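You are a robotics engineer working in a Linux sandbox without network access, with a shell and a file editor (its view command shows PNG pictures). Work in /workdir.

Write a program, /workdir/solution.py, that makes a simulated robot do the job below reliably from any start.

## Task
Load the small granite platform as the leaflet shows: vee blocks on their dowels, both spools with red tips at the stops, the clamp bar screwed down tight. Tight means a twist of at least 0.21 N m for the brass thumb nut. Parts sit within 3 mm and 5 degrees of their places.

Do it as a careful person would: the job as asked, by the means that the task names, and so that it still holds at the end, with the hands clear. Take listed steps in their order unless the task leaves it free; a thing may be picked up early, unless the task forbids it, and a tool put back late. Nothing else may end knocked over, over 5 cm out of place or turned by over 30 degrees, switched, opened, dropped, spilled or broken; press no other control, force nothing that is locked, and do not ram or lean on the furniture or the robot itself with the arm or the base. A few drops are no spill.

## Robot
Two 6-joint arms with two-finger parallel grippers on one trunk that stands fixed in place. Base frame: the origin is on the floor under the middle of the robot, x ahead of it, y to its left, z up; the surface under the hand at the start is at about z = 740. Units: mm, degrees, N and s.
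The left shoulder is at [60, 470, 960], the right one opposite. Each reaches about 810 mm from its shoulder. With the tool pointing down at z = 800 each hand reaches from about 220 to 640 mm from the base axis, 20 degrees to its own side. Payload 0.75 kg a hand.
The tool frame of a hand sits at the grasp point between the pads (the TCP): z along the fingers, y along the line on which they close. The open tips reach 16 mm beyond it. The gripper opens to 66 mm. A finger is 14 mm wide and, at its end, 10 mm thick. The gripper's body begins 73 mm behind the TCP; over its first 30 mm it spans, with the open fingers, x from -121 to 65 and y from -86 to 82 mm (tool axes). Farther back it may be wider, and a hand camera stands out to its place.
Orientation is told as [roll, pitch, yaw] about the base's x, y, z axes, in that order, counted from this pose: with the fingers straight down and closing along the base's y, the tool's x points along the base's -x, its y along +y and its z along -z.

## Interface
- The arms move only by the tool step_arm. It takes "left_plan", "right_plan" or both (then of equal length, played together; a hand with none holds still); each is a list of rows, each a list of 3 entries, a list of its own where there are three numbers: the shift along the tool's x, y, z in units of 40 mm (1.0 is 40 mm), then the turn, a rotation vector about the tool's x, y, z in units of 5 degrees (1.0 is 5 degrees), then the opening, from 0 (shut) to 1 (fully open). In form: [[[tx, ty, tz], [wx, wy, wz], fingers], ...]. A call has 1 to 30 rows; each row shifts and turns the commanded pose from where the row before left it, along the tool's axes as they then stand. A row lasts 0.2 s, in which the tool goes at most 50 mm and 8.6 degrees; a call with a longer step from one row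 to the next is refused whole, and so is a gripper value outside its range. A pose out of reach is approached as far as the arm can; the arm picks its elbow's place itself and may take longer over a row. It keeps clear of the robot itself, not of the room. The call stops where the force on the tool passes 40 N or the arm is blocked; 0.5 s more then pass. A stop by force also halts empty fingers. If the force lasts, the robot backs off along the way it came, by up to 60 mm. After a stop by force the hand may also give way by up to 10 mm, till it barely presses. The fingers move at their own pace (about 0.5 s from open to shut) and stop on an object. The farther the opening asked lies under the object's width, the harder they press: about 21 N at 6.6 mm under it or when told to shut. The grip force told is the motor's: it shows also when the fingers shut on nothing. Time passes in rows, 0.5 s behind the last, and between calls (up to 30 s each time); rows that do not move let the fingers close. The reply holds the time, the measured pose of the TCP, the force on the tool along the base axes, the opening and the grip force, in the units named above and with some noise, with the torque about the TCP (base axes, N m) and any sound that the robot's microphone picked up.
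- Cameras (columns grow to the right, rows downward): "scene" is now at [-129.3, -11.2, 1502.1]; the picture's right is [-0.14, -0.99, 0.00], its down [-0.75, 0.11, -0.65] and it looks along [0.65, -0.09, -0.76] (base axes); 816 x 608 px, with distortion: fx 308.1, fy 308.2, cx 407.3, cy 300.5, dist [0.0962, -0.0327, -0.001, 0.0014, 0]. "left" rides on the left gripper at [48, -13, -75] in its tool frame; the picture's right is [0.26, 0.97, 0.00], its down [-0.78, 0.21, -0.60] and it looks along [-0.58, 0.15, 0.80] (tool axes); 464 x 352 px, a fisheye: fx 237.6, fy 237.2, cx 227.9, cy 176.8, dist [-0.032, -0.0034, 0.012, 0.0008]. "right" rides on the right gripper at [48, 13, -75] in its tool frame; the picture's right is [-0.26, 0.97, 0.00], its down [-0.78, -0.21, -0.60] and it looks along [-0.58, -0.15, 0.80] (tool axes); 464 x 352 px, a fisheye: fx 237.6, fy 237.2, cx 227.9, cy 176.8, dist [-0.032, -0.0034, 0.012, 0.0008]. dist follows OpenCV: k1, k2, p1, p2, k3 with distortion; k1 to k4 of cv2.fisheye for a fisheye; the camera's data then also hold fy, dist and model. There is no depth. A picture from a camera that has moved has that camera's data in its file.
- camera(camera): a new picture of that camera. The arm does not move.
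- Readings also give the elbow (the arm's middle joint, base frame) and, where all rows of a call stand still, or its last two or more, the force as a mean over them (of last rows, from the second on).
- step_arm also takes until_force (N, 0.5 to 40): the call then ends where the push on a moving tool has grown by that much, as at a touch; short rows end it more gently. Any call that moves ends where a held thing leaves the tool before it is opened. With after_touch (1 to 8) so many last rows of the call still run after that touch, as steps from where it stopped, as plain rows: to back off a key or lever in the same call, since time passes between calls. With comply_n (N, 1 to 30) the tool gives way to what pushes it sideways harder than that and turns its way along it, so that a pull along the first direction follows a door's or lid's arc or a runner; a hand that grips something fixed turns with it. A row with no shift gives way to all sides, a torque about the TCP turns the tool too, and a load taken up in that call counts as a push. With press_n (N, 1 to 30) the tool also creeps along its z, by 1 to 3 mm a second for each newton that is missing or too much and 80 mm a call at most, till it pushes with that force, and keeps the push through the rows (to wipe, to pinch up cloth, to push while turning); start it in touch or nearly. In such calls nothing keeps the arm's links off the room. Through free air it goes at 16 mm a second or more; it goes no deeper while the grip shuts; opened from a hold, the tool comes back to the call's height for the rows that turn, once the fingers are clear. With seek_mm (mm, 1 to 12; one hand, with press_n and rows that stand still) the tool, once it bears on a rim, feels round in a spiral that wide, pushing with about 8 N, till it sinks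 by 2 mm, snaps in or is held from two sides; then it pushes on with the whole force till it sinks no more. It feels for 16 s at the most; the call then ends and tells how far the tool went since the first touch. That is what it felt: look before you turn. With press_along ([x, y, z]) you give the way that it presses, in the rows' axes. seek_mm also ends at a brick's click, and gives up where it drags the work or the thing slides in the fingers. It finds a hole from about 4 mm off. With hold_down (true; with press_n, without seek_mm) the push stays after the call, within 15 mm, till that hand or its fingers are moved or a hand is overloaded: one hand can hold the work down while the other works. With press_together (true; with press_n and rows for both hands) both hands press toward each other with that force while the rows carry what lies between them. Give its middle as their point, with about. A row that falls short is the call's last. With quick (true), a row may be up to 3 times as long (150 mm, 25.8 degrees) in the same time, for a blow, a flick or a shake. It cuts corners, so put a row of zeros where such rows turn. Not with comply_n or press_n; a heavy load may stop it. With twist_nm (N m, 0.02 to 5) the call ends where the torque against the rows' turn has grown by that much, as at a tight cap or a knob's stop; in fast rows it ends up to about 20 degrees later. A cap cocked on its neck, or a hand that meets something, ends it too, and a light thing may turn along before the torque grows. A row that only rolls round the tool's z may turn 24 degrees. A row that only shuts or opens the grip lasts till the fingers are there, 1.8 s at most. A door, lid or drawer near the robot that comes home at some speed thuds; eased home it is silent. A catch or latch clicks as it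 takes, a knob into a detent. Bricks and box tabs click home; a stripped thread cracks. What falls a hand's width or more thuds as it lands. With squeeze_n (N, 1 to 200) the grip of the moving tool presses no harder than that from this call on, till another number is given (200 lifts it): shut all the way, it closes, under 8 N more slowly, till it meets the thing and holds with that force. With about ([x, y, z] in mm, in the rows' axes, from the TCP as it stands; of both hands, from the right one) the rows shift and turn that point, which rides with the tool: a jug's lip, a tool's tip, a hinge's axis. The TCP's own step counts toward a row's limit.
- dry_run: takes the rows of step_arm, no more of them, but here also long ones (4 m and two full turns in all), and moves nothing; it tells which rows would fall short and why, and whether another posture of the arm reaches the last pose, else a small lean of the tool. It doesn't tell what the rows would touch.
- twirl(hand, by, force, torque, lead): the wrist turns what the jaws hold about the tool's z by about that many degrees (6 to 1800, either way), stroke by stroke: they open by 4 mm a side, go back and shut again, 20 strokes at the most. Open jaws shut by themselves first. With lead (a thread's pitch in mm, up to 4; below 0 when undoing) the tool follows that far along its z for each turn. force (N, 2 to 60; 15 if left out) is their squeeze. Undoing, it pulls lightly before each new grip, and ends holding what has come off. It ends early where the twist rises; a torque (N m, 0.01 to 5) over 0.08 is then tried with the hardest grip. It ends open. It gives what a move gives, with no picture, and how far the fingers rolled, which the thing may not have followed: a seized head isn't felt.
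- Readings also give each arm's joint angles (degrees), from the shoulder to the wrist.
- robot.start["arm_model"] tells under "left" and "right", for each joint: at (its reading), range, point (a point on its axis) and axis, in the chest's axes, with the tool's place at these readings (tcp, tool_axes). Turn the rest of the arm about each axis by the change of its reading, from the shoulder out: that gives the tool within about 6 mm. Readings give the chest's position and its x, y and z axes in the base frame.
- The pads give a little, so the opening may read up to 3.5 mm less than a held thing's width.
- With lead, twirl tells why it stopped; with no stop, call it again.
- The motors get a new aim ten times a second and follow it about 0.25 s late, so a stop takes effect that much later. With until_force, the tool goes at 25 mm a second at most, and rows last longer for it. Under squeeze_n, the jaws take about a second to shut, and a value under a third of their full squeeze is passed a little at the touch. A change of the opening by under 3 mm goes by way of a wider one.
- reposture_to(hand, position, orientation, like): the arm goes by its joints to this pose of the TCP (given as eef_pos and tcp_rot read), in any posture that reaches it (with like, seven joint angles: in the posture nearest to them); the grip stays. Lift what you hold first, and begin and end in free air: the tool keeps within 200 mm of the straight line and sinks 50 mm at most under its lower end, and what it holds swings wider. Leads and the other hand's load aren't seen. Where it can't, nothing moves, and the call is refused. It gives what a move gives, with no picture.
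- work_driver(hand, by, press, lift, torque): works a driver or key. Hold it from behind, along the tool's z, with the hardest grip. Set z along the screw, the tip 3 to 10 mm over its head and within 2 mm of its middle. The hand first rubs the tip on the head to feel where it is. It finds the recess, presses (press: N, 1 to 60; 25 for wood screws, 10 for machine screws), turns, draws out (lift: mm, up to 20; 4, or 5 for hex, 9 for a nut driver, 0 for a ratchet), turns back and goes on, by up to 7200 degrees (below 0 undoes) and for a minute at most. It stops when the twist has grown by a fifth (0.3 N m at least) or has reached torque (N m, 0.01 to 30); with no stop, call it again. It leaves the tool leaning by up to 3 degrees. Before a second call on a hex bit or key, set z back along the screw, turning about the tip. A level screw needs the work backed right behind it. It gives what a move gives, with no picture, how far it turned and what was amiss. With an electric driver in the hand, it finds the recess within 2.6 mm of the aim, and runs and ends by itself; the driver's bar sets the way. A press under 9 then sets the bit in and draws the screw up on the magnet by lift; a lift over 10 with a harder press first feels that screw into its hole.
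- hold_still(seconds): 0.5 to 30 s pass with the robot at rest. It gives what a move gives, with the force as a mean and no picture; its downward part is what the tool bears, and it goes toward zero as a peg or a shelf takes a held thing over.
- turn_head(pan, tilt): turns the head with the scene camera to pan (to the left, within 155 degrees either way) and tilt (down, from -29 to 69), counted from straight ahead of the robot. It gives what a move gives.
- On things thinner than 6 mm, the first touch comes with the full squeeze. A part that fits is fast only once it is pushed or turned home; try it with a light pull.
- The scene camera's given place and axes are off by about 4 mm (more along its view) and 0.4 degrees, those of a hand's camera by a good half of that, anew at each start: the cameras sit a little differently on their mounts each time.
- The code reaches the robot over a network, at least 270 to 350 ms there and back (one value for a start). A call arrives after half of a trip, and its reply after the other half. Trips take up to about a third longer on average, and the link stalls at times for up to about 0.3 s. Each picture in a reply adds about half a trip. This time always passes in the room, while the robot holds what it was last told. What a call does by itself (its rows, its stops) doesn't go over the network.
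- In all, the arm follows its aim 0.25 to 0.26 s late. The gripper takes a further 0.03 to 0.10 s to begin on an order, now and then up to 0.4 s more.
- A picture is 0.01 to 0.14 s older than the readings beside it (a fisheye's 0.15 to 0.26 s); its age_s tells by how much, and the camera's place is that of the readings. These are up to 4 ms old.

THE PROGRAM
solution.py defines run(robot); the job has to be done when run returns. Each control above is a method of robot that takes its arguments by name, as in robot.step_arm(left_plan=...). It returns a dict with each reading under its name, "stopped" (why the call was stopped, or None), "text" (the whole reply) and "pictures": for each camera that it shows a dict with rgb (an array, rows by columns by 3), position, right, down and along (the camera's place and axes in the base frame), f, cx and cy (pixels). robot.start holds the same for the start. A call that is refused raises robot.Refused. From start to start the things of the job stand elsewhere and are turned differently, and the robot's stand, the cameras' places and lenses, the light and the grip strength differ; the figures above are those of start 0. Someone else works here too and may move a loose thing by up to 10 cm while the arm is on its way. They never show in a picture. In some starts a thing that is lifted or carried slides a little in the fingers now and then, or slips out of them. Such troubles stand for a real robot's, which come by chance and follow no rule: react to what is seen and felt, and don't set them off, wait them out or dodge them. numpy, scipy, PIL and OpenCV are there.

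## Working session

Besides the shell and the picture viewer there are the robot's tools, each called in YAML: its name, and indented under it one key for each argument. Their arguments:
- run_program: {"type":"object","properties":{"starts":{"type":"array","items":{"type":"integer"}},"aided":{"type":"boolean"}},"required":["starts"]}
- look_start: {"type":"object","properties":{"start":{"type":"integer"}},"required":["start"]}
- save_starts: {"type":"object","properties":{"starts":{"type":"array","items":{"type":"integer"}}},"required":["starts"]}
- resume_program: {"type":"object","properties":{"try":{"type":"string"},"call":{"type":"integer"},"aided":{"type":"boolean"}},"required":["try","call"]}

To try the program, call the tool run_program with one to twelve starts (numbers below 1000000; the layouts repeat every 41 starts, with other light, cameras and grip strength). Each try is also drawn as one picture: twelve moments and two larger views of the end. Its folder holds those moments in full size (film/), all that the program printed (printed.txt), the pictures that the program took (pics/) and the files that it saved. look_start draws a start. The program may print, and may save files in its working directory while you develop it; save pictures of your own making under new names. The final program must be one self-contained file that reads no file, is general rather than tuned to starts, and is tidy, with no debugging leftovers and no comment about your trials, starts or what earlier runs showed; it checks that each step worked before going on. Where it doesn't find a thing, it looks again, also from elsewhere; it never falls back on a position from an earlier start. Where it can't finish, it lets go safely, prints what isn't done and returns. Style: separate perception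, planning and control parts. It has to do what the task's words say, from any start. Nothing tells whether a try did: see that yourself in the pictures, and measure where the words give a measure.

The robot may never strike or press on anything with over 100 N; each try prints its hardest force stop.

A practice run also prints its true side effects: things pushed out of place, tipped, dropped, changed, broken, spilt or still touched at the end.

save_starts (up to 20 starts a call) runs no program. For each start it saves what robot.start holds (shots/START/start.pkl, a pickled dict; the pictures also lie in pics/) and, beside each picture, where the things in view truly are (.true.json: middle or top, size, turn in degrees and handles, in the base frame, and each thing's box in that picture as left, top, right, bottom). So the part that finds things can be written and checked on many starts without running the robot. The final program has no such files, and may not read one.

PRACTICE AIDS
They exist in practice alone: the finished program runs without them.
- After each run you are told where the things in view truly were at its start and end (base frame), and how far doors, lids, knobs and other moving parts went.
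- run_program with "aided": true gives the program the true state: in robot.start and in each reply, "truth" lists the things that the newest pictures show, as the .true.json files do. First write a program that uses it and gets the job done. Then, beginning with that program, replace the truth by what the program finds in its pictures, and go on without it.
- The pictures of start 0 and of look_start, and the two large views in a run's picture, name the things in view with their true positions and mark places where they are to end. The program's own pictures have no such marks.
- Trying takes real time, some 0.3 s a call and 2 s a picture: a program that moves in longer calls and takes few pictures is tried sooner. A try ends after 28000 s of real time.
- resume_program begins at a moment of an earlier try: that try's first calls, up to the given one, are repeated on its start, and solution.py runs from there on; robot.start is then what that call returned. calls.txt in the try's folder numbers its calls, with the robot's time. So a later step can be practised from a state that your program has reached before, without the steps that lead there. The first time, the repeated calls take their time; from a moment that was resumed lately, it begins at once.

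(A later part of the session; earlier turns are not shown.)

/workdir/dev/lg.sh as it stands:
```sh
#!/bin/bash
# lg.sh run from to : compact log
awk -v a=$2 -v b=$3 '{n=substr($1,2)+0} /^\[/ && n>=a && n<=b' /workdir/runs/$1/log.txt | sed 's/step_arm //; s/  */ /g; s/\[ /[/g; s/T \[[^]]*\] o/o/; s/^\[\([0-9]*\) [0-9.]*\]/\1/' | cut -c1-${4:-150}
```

```bash
cd /workdir; sed -n 1,330p src/b_vision.py
```

```text
# ======================================================================================
# Perception
# ======================================================================================

class Picture:
    """A camera's picture with its lens; `pose` is the camera's place as the robot tells it."""

    def __init__(self, data):
        self.rgb = np.asarray(data['rgb'])[..., :3]
        self.size = np.array(self.rgb.shape[1::-1])
        self.focal = np.array([data['f'], data.get('fy', data['f'])], float)
        self.centre = np.array([data['cx'], data['cy']], float)
        self.fisheye = data.get('model') == 'fisheye'
        self.lens = np.r_[np.asarray(data.get('dist', ()), float), np.zeros(5)][:4 if self.fisheye else 5]
        u, _, v = np.linalg.svd(np.array([data['right'], data['down'], data['along']], float).T)
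        self.pose = frame(u @ v, data['position'])
        self.channels = self._channels()

    def _channels(self):
        """Brightness and colour contrasts, after making the bright grey surroundings neutral."""
        rgb = self.rgb.astype(np.float32)
        some = rgb[::4, ::4].reshape(-1, 3)
        light = some.mean(1)
        plain = some[(light > np.percentile(light, 55)) & (some.max(1) < 252) & (np.ptp(some, axis=1) < 0.3 * light)]
        grey = np.median(plain, axis=0) if len(plain) > 50 else np.full(3, 200.0, np.float32)
        r, g, b = np.moveaxis(rgb * (150 / np.maximum(grey, 20)), -1, 0)
        return {'light': (r + g + b) / 3, 'blue': b - r, 'orange': r - b, 'brass': (r + g) / 2 - b, 'red': r - g}

    def mask(self, paint):
        """The pixels that show a paint."""
        if 'is ' + paint not in self.channels:
            light, warm, red = (cv2.GaussianBlur(self.channels[c], (0, 0), 0.6) for c in ('light', 'orange', 'red'))
            hue = red / np.maximum(warm, 1)
            vivid = warm > 12 + 0.2 * light
            self.channels['is ' + paint] = {'blue': -warm > 11 + 0.19 * light, 'brass': vivid & (hue < 0.42),
                                            'orange': vivid & (hue >= 0.42) & (hue < 0.8),
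                                            'red': vivid & (hue >= 0.8)}[paint]
        return self.channels['is ' + paint]

    def pixels(self, points):
        """Where points, given in the camera's frame, are seen."""
        k = self.lens.tolist()
        if self.fisheye:
            off = np.hypot(points[..., 0], points[..., 1]) + 1e-12
            angle = np.arctan2(off, points[..., 2])
            a2 = angle * angle
            flat = points[..., :2] * (angle * (1 + a2 * (k[0] + a2 * (k[1] + a2 * (k[2] + a2 * k[3])))) / off)[..., None]
        else:
            x, y = (np.clip(points[..., i] / np.maximum(points[..., 2], 1e-3), -1.7, 1.7) for i in (0, 1))
            r2 = x * x + y * y
            gain = 1 + r2 * (k[0] + r2 * (k[1] + r2 * k[4]))
            flat = np.stack([x * gain + 2 * k[2] * x * y + k[3] * (r2 + 2 * x * x),
                             y * gain + k[2] * (r2 + 2 * y * y) + 2 * k[3] * x * y], -1)
        return flat * self.focal.astype(flat.dtype) + self.centre.astype(flat.dtype)

    def rays(self, pixels):
        pixels = np.asarray(pixels, float).reshape(-1, 1, 2)
        matrix = np.array([[self.focal[0], 0, self.centre[0]], [0, self.focal[1], self.centre[1]], [0, 0, 1]])
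        undo = cv2.fisheye.undistortPoints if self.fisheye else cv2.undistortPoints
        flat = undo(pixels, matrix, self.lens).reshape(-1, 2)
        return unit(np.c_[flat, np.ones(len(flat))])

    def shows(self, pixels, border=4):
        inside = ((pixels > border) & (pixels < self.size - 1 - border)).all(-1)
        return inside & (norm(pixels - self.centre, axis=-1) < self.size[0] / 2 - border) if self.fisheye else inside

    def sample(self, image, pixels):
        flat = np.resize(pixels.astype(np.float32), (pixels.size // 512 + 1, 256, 2))
        values = cv2.remap(image, flat, None, cv2.INTER_LINEAR, borderMode=cv2.BORDER_REPLICATE)
        return values.ravel()[:pixels.size // 2].reshape(pixels.shape[:-1])


def cast(bodies, rays):
    """Distance and paint of the first thing on each ray; bodies are (shape, pose in the camera's frame)."""
    depth, paint = np.full(len(rays), np.inf), np.full(len(rays), 'none', dtype='U8')
    for shape, pose in bodies:
        eye, ways = -pose[:3, 3] @ pose[:3, :3], rays @ pose[:3, :3]
        for solid in shape.solids:
            to = solid.middle - eye
            near = np.nonzero(to @ to - (ways @ to) ** 2 <= solid.radius ** 2)[0]
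            if not len(near):
                continue
            slope = ways[near] @ solid.planes[:, :3].T
            reach = -(solid.planes[:, :3] @ eye + solid.planes[:, 3]) / np.where(np.abs(slope) < 1e-12, 1e-12, slope)
            enter = np.where(slope < 0, reach, -np.inf).max(1)
            hit = (enter <= np.where(slope >= 0, reach, np.inf).min(1)) & (enter > 0) & (enter < depth[near])
            depth[near[hit]], paint[near[hit]] = enter[hit], solid.paint
    return depth, paint


def edge_rule(inner, outer):
    """The channel in which an outline shows, the sign of its step (0: either) and the least step."""
    colours = ('blue', 'orange', 'brass', 'red')
    if (inner, outer) == ('brass', 'orange'):
        return 'red', -1, 7
    if inner in colours:
        return inner, 1, 7
    if inner == 'hole':
        return ('blue', -1, 6) if outer == 'blue' else ('light', -1, 8)
    if inner == 'steel' and outer in colours:
        return outer, -1, 7
    if inner == 'steel' and outer in ('plate', 'none'):
        return 'orange', 1, 2.5
    if outer == 'finger':
        return ('light', 1, 12) if inner == 'steel' else None
    if inner == 'plate' and outer in ('granite', 'side'):
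        return 'light', 1, 12
    if outer in ('plate', 'none'):
        if inner in ('black', 'granite', 'pallet', 'finger'):
            return 'light', -1, 14
        if inner in ('post', 'stud', 'dowel'):
            return 'light', 0, 10
    if inner in ('post', 'stud', 'steel') and outer in ('granite', 'side', 'pallet', 'black'):
        return 'light', 1, 12
    return None


def outline(picture, shape, pose, others, spacing):
    """Points on a shape's visible outlines: in its frame, in the picture, their normals, the paints on both sides."""
    eye = -pose[:3, 3] @ pose[:3, :3]
    front = shape.faces[..., :3] @ eye + shape.faces[..., 3] > 0
    edges = np.nonzero(front[:, 0] != front[:, 1])[0]
    ends = picture.pixels(carry(pose, shape.ends[edges]))
    counts = np.clip(norm(ends[:, 0] - ends[:, 1], axis=1) / spacing + 0.8, 0, 70).astype(int)
    share = (np.arange(counts.sum()) - np.repeat(np.cumsum(counts) - counts, counts) + 0.5) / np.repeat(counts, counts)
    edges = np.repeat(edges, counts)
    along = shape.ends[edges, 1] - shape.ends[edges, 0]
    points = shape.ends[edges, 0] + along * share[:, None]
    seen, along = carry(pose, points), along @ pose[:3, :3].T
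    rays, pixels = unit(seen), picture.pixels(seen)
    out = unit(np.cross(seen, along))
    out *= -np.sign((out * carry(pose, shape.inside[edges])).sum(1))[:, None]
    normals = unit(picture.pixels(seen + along * 1e-3) - pixels)[:, ::-1] * [1, -1]
    normals *= np.sign(((picture.pixels(rays + out * 1e-3) - pixels) * normals).sum(1))[:, None]
    probes = unit(np.concatenate([rays + out * k / picture.focal[0] for k in (0.05, 2.0, -1.2)]))
    depth, paint = (a.reshape(3, -1) for a in cast([(shape, pose)] + list(others), probes))
    inner = shape.paints[edges]
    good = (picture.shows(pixels) & (rays[:, 2] > 0.3) & (depth[0] > norm(seen, axis=1) - 0.7)
            & (paint[0] == paint[1]) & (paint[2] == inner) & (paint[0] != inner))
    good &= np.array([edge_rule(a, b) is not None for a, b in zip(inner, paint[0])], bool)
    return points[good], pixels[good], normals[good], inner[good], paint[0][good]


BLEED = 0.7     # pixels by which blur lets a white face reach into a black one


def find_edges(picture, pixels, normals, inner, outer, reach):
    """How far along each normal the picture shows the expected edge (nan where it does not)."""
    offsets = np.full(len(pixels), np.nan)
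    steps = np.arange(-reach - 1.5, reach + 1.6, 0.5)
    places = steps[2:-2]
    for pair in set(zip(inner, outer)):
        channel, sign, least = edge_rule(*pair)
        these = (inner == pair[0]) & (outer == pair[1])
        normal = normals[these][:, None, None]
        grid = (pixels[these][:, None, None] + normal * steps[:, None, None]
                + normal[..., ::-1] * [1, -1] * np.array([[-1.0], [0], [1]]))
        profile = picture.sample(picture.channels[channel], grid).mean(2)
        drop = profile[:, :-4] - profile[:, 4:]
        drop = drop * sign if sign else np.abs(drop)
        before, peak, after = drop[:, :-2], drop[:, 1:-1], drop[:, 2:]
        merit = np.where((peak >= before) & (peak >= after) & (peak > least),
                         np.sqrt(np.abs(peak)) * (1 - 0.5 * (places[1:-1] / reach) ** 2), 0)
        at = np.arange(len(merit)), merit.argmax(1)
        fine = 0.25 * (before[at] - after[at]) / np.minimum(before[at] - 2 * peak[at] + after[at], -1e-6)
        offsets[these] = np.where(merit[at] > 0, places[1:-1][at[1]] + fine, np.nan)
    inside, outside = (picture.sample(picture.channels['light'], pixels + normals * (np.nan_to_num(offsets) + k)[:, None])
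                       for k in (-2, 2))
    return offsets + BLEED * (outside - inside) / (outside + inside + 1)


class Fit:
    """A shape's pose in the camera's frame, fitted to the picture's edges.

    The pose may shift and turn in the frame `pivot`, by about `spread` (three mm, three degrees).
    Of the `expected` points of the outline, `count` were found where the fit has them; `share` is that as a part of
    all. `doubt` is the spread that is left.
    """

    EDGE_NOISE = 0.6

    def __init__(self, picture, shape, pose, others, pivot, spread, reaches=(8, 5, 3, 2), spacing=3.0):
        spread = np.r_[spread[:3], rad(spread[3:])]
        rest, change = inv(pivot) @ pose, np.zeros(6)
        self.pose, self.share, self.count, self.expected, self.doubt = pose, 0.0, 0, 0, spread
        self.weight = np.zeros((6, 6))
        for reach in reaches:
            points, pixels, normals, inner, outer = outline(picture, shape, self.pose, others, spacing)
            offsets = find_edges(picture, pixels, normals, inner, outer, reach)
            found, self.expected = np.isfinite(offsets), len(offsets)
            if found.sum() < 6:
                self.share = 0.0
                return
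            points, normals = carry(rest, points[found]), normals[found]
            aims = pixels[found] + normals * offsets[found, None]
            for scale in reach * np.array([0.6, 0.4, 0.3, 0.25, 0.25]):
                turned = points @ twist(change)[:3, :3].T
                seen = carry(pivot, turned + change[:3])
                now = picture.pixels(seen)
                misses = ((now - aims) * normals).sum(1)
                slope = np.stack([((picture.pixels(seen + pivot[:3, i] * 0.01) - now) * normals).sum(1) * 100
                                  for i in range(3)], 1)
                slope = np.c_[slope, np.cross(turned, slope)]
                trust = 1 / (1 + (misses / scale) ** 2) ** 1.5 / max(self.EDGE_NOISE, scale) ** 2
                self.weight = slope.T @ (slope * trust[:, None])
                total = self.weight + np.diag(spread ** -2.0)
                change = change - np.linalg.solve(total, slope.T @ (trust * misses) + change / spread ** 2)
            self.pose = pivot @ twist(change) @ rest
            self.count = int((np.abs(misses) < 0.9).sum())
            self.share, self.doubt = self.count / len(found), np.sqrt(np.diag(inv(total)))
        self.change = change


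def finger_bodies(mount, opening, shapes=FINGER_COVER):
    """The fingers as their own camera sees them; `mount` is the tool's pose in the camera's frame."""
    return [(shapes[s], mount @ shift(0, s * opening / 2, 0)) for s in (-1, 1)]


def rim(half_x, half_y, z, count=14):
    """Points round a rectangle: near side, far side, right side, left side."""
    t = np.linspace(-1, 1, count)
    one = np.ones(count)
    return np.concatenate([np.c_[x * half_x, y * half_y, z * one] for x, y in ((-one, t), (one, t), (t, -one), (t, one))])


def grid_of(xs, ys, z):
    return np.stack(np.meshgrid(xs, ys, [z]), -1).reshape(-1, 3)


def search_pattern(picture, bright, dark, cap, places, yaws):
    """The upright pose at which a thing's `bright` points most outshine its `dark` ones, pair by pair."""
    light = cv2.GaussianBlur(picture.channels['light'], (0, 0), 0.8) / 150
    view = inv(picture.pose)

    def best_of(places, yaws):
        seen = carry(view, places).astype(np.float32)[:, None, None]
        arms = [(carry(turn(2, yaw), [bright, dark]) @ view[:3, :3].T).astype(np.float32) for yaw in yaws]
        values = np.array([picture.sample(light, picture.pixels(seen + arm)) for arm in arms])
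        scores = np.clip((values[:, :, 0] - values[:, :, 1]) / cap, -1, 1).mean(-1)
        best = np.unravel_index(np.argsort(-scores, axis=None)[:5], scores.shape)
        return [(scores[i, j], places[j], yaws[i]) for i, j in zip(*best)]

    near = np.arange(-8, 8.1, 2)
    score, place, yaw = max((best_of(place + grid_of(near, near, 0), yaw + (yaws[1] - yaws[0]) * np.arange(-3, 4) / 4)[0]
                             for _, place, yaw in best_of(places, yaws)), key=lambda found: found[0])
    return score, shift(place) @ turn(2, yaw)


def find_platform(picture):
    """The platform's pose in the scene picture: a bright plate on a dark slab. None if it is not there."""
    bright = np.r_[rim(60, 106, 0, 7), rim(104, 150, -62, 7)[:7]]
    dark = np.r_[rim(79, 130, -12, 7), rim(90, 140, -45, 7)[:7]]
    places = grid_of(np.arange(380, 760, 8.0), np.arange(-300, 320, 8.0), PLATE_Z)
    score, pose = search_pattern(picture, bright, dark, 0.6, places, rad(np.arange(-24, 25, 6)))
    seen = inv(picture.pose) @ pose
    fit = Fit(picture, PLATFORM, seen, [], seen, [6, 6, 0.01, 0.01, 0.01, 3], (3, 2, 2))
    return picture.pose @ fit.pose if score > 0.4 and fit.share > 0.3 else None


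def find_leaflet(picture, platform):
    """The pose of the leaflet behind the platform; as near as it could stand where it does not show."""
    lean = turn(1, LEAFLET_LEAN)
    face = lean @ shift(0, 0, 152) @ turn(1, np.pi / 2)
    x, y, _ = platform[:3, 3]
    places = grid_of(x + np.arange(90, 260, 6.0), y + np.arange(-240, 240, 6.0), TABLE_Z)
    score, pose = search_pattern(picture, carry(face, rim(148, 206, 0, 9)), carry(face, rim(160, 218, 0, 9)), 0.2,
                                 places, rad(np.arange(-21, 22, 3)))
    return (pose if score > 0.35 else shift(x + 100, y, TABLE_Z)) @ lean


def find_pallet(picture, platform, spools):
    """The pose of the dark pallet in the scene picture, or None; two `spools` in its pockets tell it best."""
    if len(spools) == 2 and 60 < norm(spools[0].middle - spools[1].middle) < 80:
        a, b = (spool.middle for spool in spools)
        pose = shift(*(a + b)[:2] / 2, TABLE_Z) @ turn(2, np.arctan2(*(a - b)[1::-1]))
        fallback = pose
    else:
        places = grid_of(np.arange(200, platform[0, 3] + 60, 11.0), np.arange(-400, 500, 11.0), TABLE_Z)
        places = places[(np.abs(places - platform[:3, 3])[:, :2] > [120, 180]).any(1)]
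        _, pose = search_pattern(picture, rim(90, 62, 17, 7), rim(66, 24, 30, 7), 0.5, places, rad(np.arange(0, 180, 15)))
        fallback = None
    seen = inv(picture.pose) @ pose
    fit = Fit(picture, PALLET, seen, [(PLATFORM, inv(picture.pose) @ platform)], seen,
              [8, 8, 0.01, 0.01, 0.01, 8], (5, 3, 2), 2.0)
    return picture.pose @ fit.pose if fit.share > 0.6 else fallback


def register_platform(picture, shape, guess, mount, others):
    """Fit the platform in a hand's picture whose camera pose may be several degrees off."""
    coarse = np.stack(np.meshgrid(*(np.arange(0, n, 2.0) for n in picture.size)), -1)
    hidden = np.isfinite(cast(others, picture.rays(coarse))[0]).reshape(coarse.shape[:2]) | ~picture.shows(coarse)
    hidden = cv2.resize(hidden.astype(np.uint8), tuple(picture.size), interpolation=cv2.INTER_NEAREST)
    tone = np.where(cv2.dilate(hidden, np.ones((9, 9))) > 0, 0, np.clip((picture.channels['light'] - 90) / 30, -1, 1))
    tone = cv2.GaussianBlur(tone.astype(np.float32), (0, 0), 2)
    points = carry(inv(mount) @ guess, np.r_[rim(62, 109, 0), rim(79, 128, -12), rim(100, 162, -12)])
    signs = np.repeat([1.0, -1.0, 0.5], len(points) // 3)
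    spread = np.r_[7, 7, 7, rad([3.5] * 3)]
    tries = np.random.default_rng(0).normal(size=(6000, 6))
    moved = np.einsum('nij,kj->nki', Rotation.from_rotvec(tries[:, 3:] * spread[3:]).as_matrix(), points)
    pixels = picture.pixels(carry(mount, moved + (tries * spread)[:, None, :3]))
    score = (picture.sample(tone, pixels) * picture.shows(pixels) * signs).mean(1) - 0.002 * (tries ** 2).sum(1)
    fits = []
    for k in np.argsort(-score)[:6]:
        start = mount @ twist(tries[k] * spread) @ inv(mount) @ guess
        fits.append(Fit(picture, shape, start, others, mount, [10, 10, 10, 4, 4, 4], (10, 7, 5, 3, 2), 4.0))
        if fits[-1].share > 0.75:
            break
    return max(fits, key=lambda fit: fit.share)


def find_mount(picture, tool, opening):
    """The tool's pose in its camera's frame, set right by where the picture shows the fingertips."""
    told = inv(picture.pose) @ tool
    fingers = Shape([(corners * [1, s, 1] + [0, s * opening / 2, 0], 'finger')
                     for s in (-1, 1) for corners in finger_pieces()])
    fit = Fit(picture, fingers, told, [], frame(told[:3, :3]), [2.5] * 3 + [0.3] * 3, (20, 14, 8, 5, 3, 2), 4.0)
    return shift(carry(fit.pose, PAD) - carry(told, PAD)) @ told if fit.share > 0.4 else None


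class Patch:
    """The picture round one spot, straightened, with the pixels of one paint at +1, hidden ones at 0, others at -1."""

    def __init__(self, picture, camera, spot, kind, others):
        self.kind, self.eye = kind, camera[:3, 3]
        self.half, distance = 56, norm(spot - self.eye)
        self.focal = distance * self.half / (1.9 * kind.radius + 14)
        ahead = unit(carry(inv(camera), spot))
        straight = least_turn([0, 0, 1.0], ahead)
```

```bash
cd /workdir; sed -n 330,600p src/b_vision.py
```

```text
        straight = least_turn([0, 0, 1.0], ahead)
        self.camera = camera @ straight
        steps = np.arange(-self.half, self.half + 1) / self.focal
        rays = unit(carry(straight, grid_of(steps, steps, 1.0)))
        pixels = picture.pixels(rays)
        paint = picture.sample(picture.mask(kind.paint).astype(np.float32), pixels) * 2 - 1
        hidden = ~picture.shows(pixels, 0) | (cast(others, rays)[0] < distance - 0.6 * kind.radius)
        self.image = np.where(hidden & (paint < 0), 0, paint).reshape(len(steps), -1).astype(np.float32)

    def pixels(self, points):
        seen = carry(inv(self.camera), points)
        return seen[..., :2] / seen[..., 2:] * self.focal + self.half

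    def match(self, pose):
        """Slide the part's silhouette over the patch's middle; gives the agreement and the pose that is moved there."""
        drawn = np.zeros(self.image.shape, np.uint8)
        solids = [s for s in self.kind.shape.solids if s.paint != 'hole']
        for solid in sorted(solids, key=lambda s: -norm(carry(pose, s.middle) - self.eye)):
            hull = cv2.convexHull((self.pixels(carry(pose, solid.corners)) * 16).astype(np.int32))
            cv2.fillConvexPoly(drawn, hull, int(solid.paint == self.kind.paint), cv2.LINE_8, 4)
        if not drawn.any():
            return 0.0, pose
        ring = cv2.dilate(drawn, np.ones((9, 9))) - drawn
        x, y, w, h = cv2.boundingRect(drawn + ring)
        pattern = (drawn / drawn.sum() - ring / ring.sum())[y:y + h, x:x + w].astype(np.float32) / 2
        scores = cv2.matchTemplate(self.image, pattern, cv2.TM_CCORR)
        covering = np.pad(drawn + ring, 2 * self.half)[3 * self.half + y::-1, 3 * self.half + x::-1]
        _, score, _, (u, v) = cv2.minMaxLoc(scores * covering[:scores.shape[0], :scores.shape[1]])
        middle = carry(pose, self.kind.middle)
        ray = self.camera[:3, :3] @ np.r_[self.pixels(middle) + [u - x, v - y] - self.half, self.focal]
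        return score, shift(self.eye + ray * (middle[2] - self.eye[2]) / ray[2] - middle) @ pose


def fit_part(picture, camera, part, others, spread, reaches=(8, 5, 3, 2)):
    """Fit a part's pose, which may shift and turn about its middle along the room's axes."""
    seen = inv(camera)
    return Fit(picture, part.kind.shape, seen @ part.pose, others, seen @ shift(part.middle), spread, reaches, 2.0)


def paint_rays(picture, camera, kind):
    """The rays, in the room, to the blobs of a part's paint; the largest blob comes first."""
    _, _, stats, centres = cv2.connectedComponentsWithStats(picture.mask(kind.paint).astype(np.uint8))
    rays = []
    for area, centre in sorted(zip(stats[1:, cv2.CC_STAT_AREA], map(tuple, centres[1:])), reverse=True)[:30]:
        ray = camera[:3, :3] @ picture.rays(centre)[0]
        distance = (camera[2, 3] - TABLE_Z) / max(-ray[2], 1e-6)
        if distance < 1600 and area >= max(8, 70 * (picture.focal[0] / distance) ** 2):
            rays.append(ray)
    return rays


def at_height(camera, ray, z):
    return camera[:3, 3] + ray * (z - camera[2, 3]) / ray[2]


def match_part(picture, camera, kind, ray, stand, others):
    """The agreement and pose of a part that shows on a ray and lies as `stand` does, but for its place and yaw."""
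    spot = at_height(camera, ray, carry(stand, kind.mark)[2])
    patch = Patch(picture, camera, spot, kind, others)
    axial = kind.round and abs(stand[2, 2]) > 0.99
    poses = [turn(2, yaw) @ stand for yaw in rad(np.arange(0, 1 if axial else 360, 10 if kind is BAR else 15))]
    pose = max((patch.match(shift(spot - carry(pose, kind.mark)) @ pose) for pose in poses), key=lambda m: m[0])[1]
    return max((patch.match(turned_about(pose, turn(2, yaw), carry(pose, kind.middle)))
                for yaw in rad([0] if axial else [-6, -3, 0, 3, 6])), key=lambda m: m[0])


def stands_on(room, camera, kind, ray):
    """The ways in which a part that shows on a ray may lie, each with a handicap for the less usual ones."""
    stands = []
    for floor in (TABLE_Z, PLATE_Z, PLATE_Z - 12):
        spot = at_height(camera, ray, floor + 12)
        if room.in_work_area(spot) and floor in room.floors(spot, 20):
            stands += [(shift(0, 0, floor) @ rest, 0.06 * (k > 0) + 0.08 * (floor > TABLE_Z))
                       for k, rest in enumerate(kind.rests[:1] if kind is SPOOL else kind.rests)]
    tip = at_height(camera, ray, POCKET_Z + 85)
    if kind is SPOOL and room.in_work_area(tip) and TABLE_Z in room.floors(tip, -20):
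        stands.append((shift(0, 0, POCKET_Z + 50), 0.0))
    return stands


@functools.lru_cache(maxsize=None)
def leaning_rests(kind):
    """The turns in which a part may lean on something."""
    if kind.round:
        return [kind.resting(turn(0, angle)) for angle in rad(np.arange(42, 140, 12) if kind is SPOOL else np.arange(0, 181, 18))]
    pitches = rad([-16, -8, 0, 8, 16] if kind is BAR else [-65, -40, -20, 0, 20, 40, 65])
    return [kind.resting(turn(1, pitch) @ turn(0, roll)) for pitch in pitches for roll in np.linspace(0, np.pi, 9)]


def leans_on(room, camera, kind, ray):
    """The ways in which a part that shows on a ray may lean on, or lie on top of, other things."""
    floors = [floor for floor in (TABLE_Z, PLATE_Z - 6) if room.in_work_area(at_height(camera, ray, floor + 15))
              and min(room.floors(at_height(camera, ray, floor + 15), 20), key=lambda z: abs(z - floor)) - floor in (-6, 0, 6)]
    heights = [floor + lift for floor in floors for lift in ((0,) if floor == TABLE_Z else (4, 24, 46))]
    return [(shift(0, 0, z) @ rest, 0.12) for z in heights for rest in leaning_rests(kind)]


def is_borne(room, part):
    """Whether a part that seems to lie on the platform has its middle over it."""
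    return not part.on_platform or max(room.floors(part.middle, 0), default=TABLE_Z) > TABLE_Z


def meets(part, camera, ray):
    """Whether a ray in the room passes within a few millimetres of a part."""
    ahead = ray * norm(part.middle - camera[:3, 3])
    rays = unit(ahead + carry(least_turn([0, 0, 1.0], ray), grid_of([-4, 0, 4], [-4, 0, 4], 0)))
    return np.isfinite(cast([(part.kind.shape, shift(-camera[:3, 3]) @ part.pose)], rays)[0]).any()


def is_hidden(part, camera, others):
    """Whether other things cover much of a part."""
    corners = carry(inv(camera) @ part.pose, part.kind.shape.corners[::3])
    return (cast(others, unit(corners))[0] < norm(corners, axis=1) - 5).mean() > 0.25


def find_parts(picture, camera, room, kind, others, near=None, thorough=False):
    """The loose parts of one kind in a picture, all or those within 130 mm of a point; the clearest comes first.

    With `thorough`, a part that does not plainly lie level is tried in every way in which it may have fallen.
    """
    def matches_on(ray, stands):
        tried = [(match_part(picture, camera, kind, ray, stand, others), handicap) for stand, handicap in stands]
        return [(score - handicap, pose) for (score, pose), handicap in tried if is_borne(room, Part(kind, pose))]

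    found = []
    for ray in paint_rays(picture, camera, kind):
        taken = [part for _, part in found] + [part for part in room.seated.values() if part.kind is kind]
        if near is not None and norm(np.cross(near - camera[:3, 3], ray)) > 130:
            continue
        if any(meets(part, camera, ray) for part in taken):
            continue
        matches, kept = matches_on(ray, stands_on(room, camera, kind, ray)), 3
        if thorough and max([score for score, _ in matches], default=0) < 0.82:
            matches, kept = matches + matches_on(ray, leans_on(room, camera, kind, ray)), 10
        matches.sort(key=lambda match: -match[0])
        if matches and matches[0][0] > 0.5:
            part = Part(kind, matches[0][1], [pose for score, pose in matches[1:kept] if score > matches[0][0] - 0.15])
            if kind is SPOOL and not part.in_pocket:
                part.lookalikes.append(turned_about(part.pose, turn(2, np.pi), part.mark))
            if kind is BAR:
                part.lookalikes += [part.pose @ shift(x, 0, 0) for x in (-45, -30, -15, 15, 30, 45)]
            if all(norm(part.mark - other.mark) > 17 for other in taken):
                found.append((matches[0][0], part))
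    missing = sum(seat.kind is kind and seat not in room.seated for seat in SEATS)
    return [part for _, part in sorted(found, key=lambda match: -match[0])[:missing]]


class Calibration:
    """Where one hand truly is. The joints' offsets and the arm's place are learnt from views of the platform."""

    SPREAD = np.r_[rad([1.5] * 6), 7, 7, 5, 1, 1, 1, rad([0.4] * 3)]
    SCATTER = np.diag(np.r_[[0.8] * 3, rad([0.25] * 3)] ** 2)
    DRIFT = np.diag(np.r_[[3.0] * 3, rad([0.8] * 3)] ** 2)

    def __init__(self, model, told, mount):
        self.model, self.told, self.mount = model, told, mount
        self.errors, self.views = np.zeros(15), []
        self.local = np.eye(4)      # what the newest view adds; it holds only near that view

    def tool(self, q):
        return shift(self.errors[6:9]) @ self.model.pose(q + self.errors[:6]) @ twist(self.errors[9:]) @ self.local

    def joints(self, tools):
        """The readings at which the tool truly has these poses, and the reach left over."""
        q, left = self.model.solve(shift(-self.errors[6:9]) @ tools @ inv(twist(self.errors[9:]) @ self.local))
        return q - self.errors[:6], left

    def learn(self, q, tool, weight, lasting):
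        self.local = np.eye(4)
        noise = inv(weight + np.eye(6) * 1e-6)
        if lasting:
            self.views = self.views[:6] + self.views[6:][-30:] + [(q, tool, inv(noise + self.SCATTER))]
            for _ in range(3):
                total, pull = np.diag(self.SPREAD ** -2.0), -self.errors / self.SPREAD ** 2
                for at, seen, trust in self.views:
                    now = self.tool(at)
                    miss = untwist(inv(now) @ seen)
                    slope = np.c_[self.model.jacobian(at), np.r_[now[:3, :3].T, np.zeros((3, 3))], np.eye(6)]
                    trust = trust / np.sqrt(1 + miss @ trust @ miss / 20)
                    total, pull = total + slope.T @ trust @ slope, pull + slope.T @ trust @ miss
                self.errors = self.errors + np.linalg.solve(total, pull)
        self.local = twist(self.DRIFT @ np.linalg.solve(self.DRIFT + noise, untwist(inv(self.tool(q)) @ tool)))


class Sight:
    """A picture of a hand's camera, with the hand's pose at that moment."""

    def __init__(self, picture, calibration, opening, room):
        self.picture, self.calibration, self.room = picture, calibration, room
        self.q = calibration.model.solve(picture.pose @ calibration.told)[0]
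        self.covers = finger_bodies(calibration.mount, opening)

    @property
    def tool(self):
        return self.calibration.tool(self.q)

    @property
    def camera(self):
        return self.tool @ inv(self.calibration.mount)

    def locate_hand(self, lasting=True):
        """Set the hand's pose right by the platform; tells whether the platform showed well enough."""
        mount, guess = self.calibration.mount, inv(self.camera) @ self.room.platform
        shape, others = self.room.landmark, self.covers + self.room.bodies(self.camera, landmark=False)
        if self.calibration.views:
            fits = [Fit(self.picture, shape, guess, others, mount, [4, 4, 4, 1.2, 1.2, 1.2], reaches)
                    for reaches in ((5, 3, 2), (12, 8, 5, 3, 2))]
            fit = max(fits, key=lambda fit: fit.count)
        if not self.calibration.views or fit.share < 0.6:
            fit = register_platform(self.picture, shape, guess, mount, others)
        if fit.share < 0.6 or fit.count < 40:
            return False
        self.calibration.learn(self.q, self.room.platform @ inv(fit.pose) @ mount, fit.weight, lasting)
        return True

    def measure(self, part, spread, poses=None):
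        """The best fit of a part, from its pose or from several, the likeliest first; the fit's pose is the room's."""
        others = self.covers + self.room.bodies(self.camera, without=part)
        scale = self.picture.focal[0] / norm(part.middle - self.camera[:3, 3])
        wide = float(np.clip(1.2 * spread[0] * scale, 5, 14))
        fits = [(fit_part(self.picture, self.camera, Part(part.kind, pose), others, spread, reaches), 0.06 * (k > 0))
                for k, pose in enumerate(poses or [part.pose]) for reaches in ((4, 3, 2), (wide, 0.6 * wide, 3, 2))]
        fit = max(fits, key=lambda found: found[0].share - found[1])[0]
        fit.pose = self.camera @ fit.pose
        return fit

    def measure_loose(self, part, poses):
        """The best fit of a loose part from several poses; where it lies level on the table, it stays so."""
        fits = [self.measure(part, [4, 4, 7, 10, 10, 6] if Part(part.kind, pose).awkward else [3, 3, 1, 0.5, 0.5, 4], [pose])
                for pose in poses]
        handicaps = [0.06 * (k > 0) + 0.08 * Part(part.kind, pose).awkward for k, pose in enumerate(poses)]
        return fits[np.argmax([fit.share - handicap for fit, handicap in zip(fits, handicaps)])]

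    def check_seat(self, seat):
        """The fit of the part in a seat, and whether it sits right; None where too little of it shows to tell."""
        part = self.room.seated[seat]
        fit = self.measure(part, [2, 2, 3, 2, 2, 2])
        off = offset(fit.pose, part.pose)
        across = inv(part.pose)[:2, :3] @ off[3:] if seat.kind.round else off[3:]
        right = (fit.share > seat.kind.least_share and norm(off[:2]) < 2.3 and -3.5 < off[2] < 2.5 + 2 * (seat.kind is NUT)
                 and norm(across) < rad(4))
        note('  seat', seat.name, round(fit.share, 2), fit.count, fit.expected, off[:3], deg(off[3:]), fit.doubt[:3], right)
        return fit, right if fit.expected >= 30 else None

    def measure_held(self, kind, gripped):
        """The pose in the tool's frame of the part between the fingers, and whether it has left the pose `gripped`."""
        mount = self.calibration.mount
        others = self.covers + self.room.bodies(self.camera)

        def fit_from(pose, spread):
            fits = (Fit(self.picture, kind.shape, mount @ pose, others, mount @ shift(PAD), spread, reaches, 2.5)
                    for reaches in ((4, 3, 2), (12, 8, 5, 3, 2)))
            return max(fits, key=lambda fit: fit.share)

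        best = steady = fit_from(gripped, [2, 1, 2, 0.6, 2, 2])
        for angle in (0, -12, 12, -25, 25, -45, 45):
            for x, z in ((0, 0), (0, 5), (5, 0), (-5, 0)):
                if best.share < 0.8:
                    fit = fit_from(shift(x, 0, z) @ turned_about(gripped, turn(1, rad(angle)), PAD), [3, 1.5, 3, 3, 8, 6])
                    best = fit if fit.share > best.share + 0.05 else best
        if best.share < kind.least_share or best.count < 25:
            return None, True
        self.covers = self.covers + [(kind.shape, best.pose)]
        return inv(mount) @ best.pose, best is not steady
```

```bash
cd /workdir; nproc; free -g | head -2; ls runs | tail -30; dev/lg.sh 026_start2 0 9999 170 | grep -v -e stock -e ' \. ' -e TRUE | sed -n '/DROP clamp/,$p' | head -90
```

```text
2
               total        used        free      shared  buff/cache   available
Mem:               3           0           3           0           0           3
022_start6
022_start7
022_start8
022_start9
023_start0
023_start10
023_start11
023_start12
023_start13
023_start14
023_start15
023_start3
023_start4
023_start5
023_start6
023_start7
024_start12
025_start7
026_start0
026_start1
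026_start10
026_start13
026_start16
026_start17
026_start19
026_start2
026_start3
026_start4
026_start6
026_start8
392 DROP clamp bar [527. -51. 946.]
395 fell [([314.0, -101.0, 751.0], -19.0, 90)] platform [538. 14.]
395 SETBACK dropped
397 survey [('clamp bar', [315.0, -99.0, 751.0], 0), ('thumb nut', [347.0, -174.0, 749.0], 1), ('thumb nut', [388.0, -253.0, 749.0], 1)] [371.3 51.5]
397 CHECKPOINT step
399 seat far left vee block 0.99 71 72 [0.1 -0.1 0.2] [-0.1 0.6 -0.3] [0.5 0.1 0.5] True
399 seat far right vee block 0.82 36 44 [0.3 -0.4 -0.1] [0. 0.3 -0.1] [1.1 0.6 1.3] True
399 seat near left vee block 0.98 106 108 [-0. 0.2 0.2] [-0. 0.2 0.1] [0.2 0.1 0.4] True
399 seat near right vee block 0.89 64 72 [0.2 -0.2 -0.2] [0.4 0.3 0.5] [0.4 0.5 0.9] True
399 seat left spool 0.79 143 181 [-0. -0.2 -0.2] [0.2 -0.4 -0.1] [0.2 0.1 0.3] True
399 seat right spool 0.86 128 148 [-0. -0.2 -0.1] [0.3 -0.2 0. ] [0.3 0.3 0.4] True
399 CHECKPOINT step
402 found clamp bar 1.0 145 [304.7 -95.1 750.8] [309.1 -97.5 750. ] [-0. 1. -0. 750.1]
402 leg clamp bar right 11 180 None 9.9
405 pick clamp bar 20 share 1.0 87 [4.3 -2.1 -3.1] [-1.8 1.4 -0.2] [1.9 0.9 1.8]
407 pick clamp bar 0 share 0.9 75 [1.6 -0.6 -0.2] [-0.5 0.3 -0. ] [1.3 0.7 1.2]
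409 gripped 11.6 of 15 27.6
411 held 11.6 moved [-0.6 0.7 0.2] [0.1 -0.5 -0.1] F [-1. 1.1 -6. ]
415 held 11.6 moved [0.3 0.1 -0. ] [0. -0.1 -0. ] F [1.2 0.3 1.4]
419 lower 2 1.4 [-2.5 -1.3 1.5]
420 lower -1 -1.9 [-0.3 -0.5 0.9]
421 lower -4 -2.3 [-2.6 -1.3 3.7]
422 lower -7 -2.4 [-6.9 -3.2 8.4]
427 found clamp bar 1.0 106 [554.1 -228. 750.8] [554.8 -227.2 751.2] [-0. 1. 0. 751.1]
427 leg clamp bar right 11 5 None 10.0
430 pick clamp bar 20 share 1.0 85 [-2.4 0.6 -1.8] [1.1 -0.4 0.1] [1.8 0.6 2. ]
432 pick clamp bar 0 share 0.95 79 [-1.1 0.2 0. ] [-0.2 -0.1 -0.1] [1.3 0.5 1.2]
437 gripped 11.5 of 15 28.1
439 held 11.5 moved [-0.5 0.4 -0.1] [0.3 -0.6 -0.2] F [-0.6 0.5 -5.5]
441 held 11.5 moved [0.1 0.1 -0.2] [-0. 0.1 0. ] F [-10.4 -3.9 0.1]
443 lower 2 0.7 [-5.2 -1.3 1.1]
444 lower -1 -1.8 [-0.8 -0.5 0.6]
445 lower -4 -2.9 [-0.6 -0.5 2.9]
446 lower -7 -3.3 [0.9 0.6 7.9]
451 found clamp bar 0.9 174 [582.7 -273.8 750.8] [580.4 -273.3 751.4] [0. 1. -0. 751.5]
451 leg clamp bar right 12 0 None 10.0
454 pick clamp bar 20 share 1.0 111 [-2. 0.9 -0.8] [0.3 -0.1 0.1] [1.8 0.9 1.7]
456 pick clamp bar 0 share 0.85 111 [-1.8 1.7 -1.7] [2. -0.4 0.1] [1.2 0.7 1.1]
458 gripped 11.4 of 15 27.7
460 held 11.4 moved [-0.6 -1.9 -4. ] [-0.2 1.3 0.1] F [5.1 1.6 -6.9]
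463 held 11.4 moved [-0.6 -0. -0. ] [0.1 0.2 -0. ] F [7.6 3.6 -5. ]
466 lower 2 4.2 [-4.5 -2.9 1.1]
467 lower -1 2.0 [-3.5 -2.6 2.7]
468 lower -4 0.2 [-5.5 -3.4 4.1]
473 found clamp bar 0.96 177 [542.8 -221. 750.8] [542.9 -220.8 751.2] [0. 1. -0. 751.3]
473 leg clamp bar right 11 0 None 10.0
476 pick clamp bar 20 share 1.0 85 [5.2 -1.7 -3. ] [-2. 0.8 0.1] [2. 0.6 1.8]
478 pick clamp bar 0 share 0.88 74 [1.6 -0.2 -0.1] [-0.4 0.1 -0. ] [1.4 0.5 1.2]
483 gripped 11.2 of 15 27.6
485 held 11.2 moved [-1. 0.3 -0.6] [0. -1.2 -0.4] F [-0.2 -0.2 -5.7]
488 held 11.2 moved [-0.3 0.1 0.1] [0. 0. 0.] F [5. 2.9 -5.3]
490 lower 2 2.7 [-7.3 -3.3 1.2]
491 lower -1 -0.4 [-6.6 -3.3 0.1]
492 lower -4 -2.3 [-5. -1.4 3.1]
493 lower -7 -3.7 [-6.6 -1.4 5.7]
494 lower -10 -4.1 [-3.4 -0.4 9.7]
499 found clamp bar 0.91 176 [583.9 -274. 750.8] [581.8 -273.5 751.2] [0. 1. -0. 751.3]
499 leg clamp bar right 12 0 None 10.0
502 pick clamp bar 20 share 1.0 123 [-2.4 1.4 -1.1] [0.6 -0.4 0.1] [1.8 0.9 1.7]
504 pick clamp bar 0 share 0.87 114 [-1.4 1.5 -1.7] [1.9 -0. 0.2] [1.2 0.7 1. ]
506 gripped 11.4 of 15 28.0
508 held 11.4 moved [-1.1 -1.8 -5. ] [-0.4 1.3 0.4] F [-0.2 -0.5 -5.4]
511 held 11.4 moved [-0.9 -0. -0.1] [0.1 0.3 -0. ] F [5.6 2.6 -5.2]
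513 lower 2 2.7 [1.7 0.6 0.5]
514 lower -1 1.5 [0.5 0.5 3.1]
515 lower -4 -0.6 [-0.5 -1.5 5.7]
516 lower -7 -0.8 [1.6 0.1 10.2]
521 found clamp bar 0.97 179 [543.4 -219.1 750.8] [543.3 -219. 751.2] [0. 1. -0. 751.3]
521 leg clamp bar right 11 0 None 10.0
524 pick clamp bar 20 share 1.0 86 [5.5 -1.9 -3.6] [-2.3 0.9 0.1] [2. 0.6 1.9]
526 pick clamp bar 0 share 0.92 77 [1.4 -0.6 0.4] [-0.2 0.1 0. ] [1.4 0.5 1.2]
528 gripped 11.6 of 15 27.8
530 held 11.6 moved [-0.6 0.5 0.6] [0.1 0.4 -0.1] F [2.7 1.4 -4.8]
533 held 11.6 moved [0.4 0.1 -0. ] [-0.1 -0.2 -0. ] F [3.9 1.6 -4.6]
535 lower 2 3.8 [-6.2 -2.6 1.5]
536 lower -1 1.7 [2.8 0.2 1.5]
537 lower -4 -1.9 [1.4 0.4 1.9]
538 lower -7 -3.0 [3.5 0.5 8.6]
541 SETBACK the clamp bar does not get to its seat
543 survey [('clamp bar', [587.0, -279.0, 751.0], 0), ('thumb nut', [347.0, -174.0, 749.0], 1), ('thumb nut', [388.0, -253.0, 749.0], 1)] [371.3 51.5]
543 CHECKPOINT step
545 seat far left vee block 0.99 72 73 [0. -0.2 0.2] [-0.1 0.3 -0.2] [0.5 0.1 0.5] True
545 seat far right vee block 0.84 36 43 [0.7 -0.4 -0.4] [-0. -0.3 -0.2] [1.1 0.6 1.3] True
545 seat near left vee block 1.0 107 107 [-0.1 0.2 0.3] [-0. 0.4 0.1] [0.2 0.1 0.4] True
545 seat near right vee block 0.93 68 73 [0.2 -0.2 -0.2] [0.5 0.3 0.5] [0.4 0.4 0.9] True
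545 seat left spool 0.81 149 183 [-0. -0.2 -0.2] [0.3 -0.3 0.1] [0.2 0.1 0.3] True
545 seat right spool 0.85 130 153 [0.3 -0.5 -0.5] [0.4 -0.6 0.3] [0.3 0.3 0.4] True
545 CHECKPOINT step
548 found clamp bar 1.0 140 [581.2 -271.3 750.8] [584.9 -276.6 747.9] [0. 1. 0.2 746.3]
548 leg clamp bar right 11 165 None 10.3
```

```bash
cd /workdir; cat dev/lib.py dev/t35.py
```

```text
import glob,json,pickle,time,sys,os
from PIL import Image
exec(''.join(open(f).read() for f in sorted(glob.glob('/workdir/src/*.py'))))
np.set_printoptions(precision=2,suppress=True,linewidth=220)
def loadpic(f):
    d=json.load(open(f[:-4]+'.json'));d['rgb']=np.array(Image.open(f).convert('RGB'));return Picture(d)
def draw(pic,bodies,scale=2,rot=True,img=None):
    im=cv2.resize(np.ascontiguousarray(pic.rgb),None,fx=scale,fy=scale,interpolation=cv2.INTER_CUBIC)
    for i,(sh,pose) in enumerate(bodies):
        pts,px,nr,a,b=outline(pic,sh,pose,bodies[:i]+bodies[i+1:],2.5)
        for p in px: cv2.circle(im,tuple(np.round((p+.5)*scale-.5).astype(int).tolist()),0 if scale<3 else 1,[(255,0,255),(0,255,0),(255,255,0),(0,255,255)][i%4],-1)
    return im[::-1,::-1].copy() if rot else im
def sheet(ims,cols,out='/workdir/pics/m.png'):
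    h=max(i.shape[0] for i in ims);w=max(i.shape[1] for i in ims)
    W=np.zeros((h*((len(ims)+cols-1)//cols),w*cols,3),np.uint8)
    for k,i in enumerate(ims): W[(k//cols)*h:(k//cols)*h+i.shape[0],(k%cols)*w:(k%cols)*w+i.shape[1]]=i
    Image.fromarray(W).save(out)
def load_ck(run,call):
    sys.modules['<run_path>']=sys.modules['__main__'];sh=list(KINDS)+list(SEATS)+[k.shape for k in KINDS]
    class U(pickle.Unpickler):
        def persistent_load(s,i): return None if i=='robot' else sh[i]
    return U(open('/workdir/runs/%s/ck_%d.pkl'%(run,call),'rb')).load()[1]
def pic_of(run,call):
    """the picture of a camera call"""
    calls=[l.split() for l in open(f'/workdir/runs/{run}/calls.txt')];k=sum(c[-1]=='camera' for c in calls[:call])
    fs=[f for f in sorted(glob.glob(f'/workdir/runs/{run}/pics/*.png'),key=lambda f:int(os.path.basename(f).split('_')[0])) if not os.path.basename(f).startswith('000')]
    return loadpic(fs[k-1])
exec(open('/workdir/dev/lib.py').read())
def show(leg):
    if leg is None: return None
    p=leg.pose_at(leg.end);t0=leg.pose_at(leg.start)@leg.part.kind.grips[leg.grip]
    return leg.hand.side,int(leg.grip//72),int(leg.grip%72*5),round(leg.total,1),p[:3,3].round().tolist(),'tilt',round(deg(np.arccos(np.clip(p[2,2],-1,1)))),leg.seat and leg.seat.name
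job=load_ck('023_start13',233);room=job.room
part=room.loose[0];print(part.middle,part.pose[2])
for yaw in range(210,360,60):
    p=Part(VEE,shift(583,397,740)@turn(2,rad(yaw))@VEE.rests[1]);room.loose[0]=p;t=time.time()
    print(yaw,show(plan_carry(room,job.hands,[p],SEATS[2])),'%.1f'%(time.time()-t),show(plan_clearing(room,job.hands,p)),'%.1f'%(time.time()-t))
for yaw in range(0,180,45):
    p=Part(VEE,shift(583,397,740)@turn(2,rad(yaw))@VEE.rests[2]);room.loose[0]=p;t=time.time()
    print('upside',yaw,show(plan_clearing(room,job.hands,p)),'%.1f'%(time.time()-t))
for ck in (248,266):
    job=load_ck('023_start7',ck);room=job.room;p=[p for p in room.loose if p.kind is BAR][0];t=time.time()
    print(p.middle,show(plan_clearing(room,job.hands,p)),'%.1f'%(time.time()-t))
    h,tool,move=plan_drag(room,job.hands,p);print(h.side,tool.round(2),move,'%.1f'%(time.time()-t))
```

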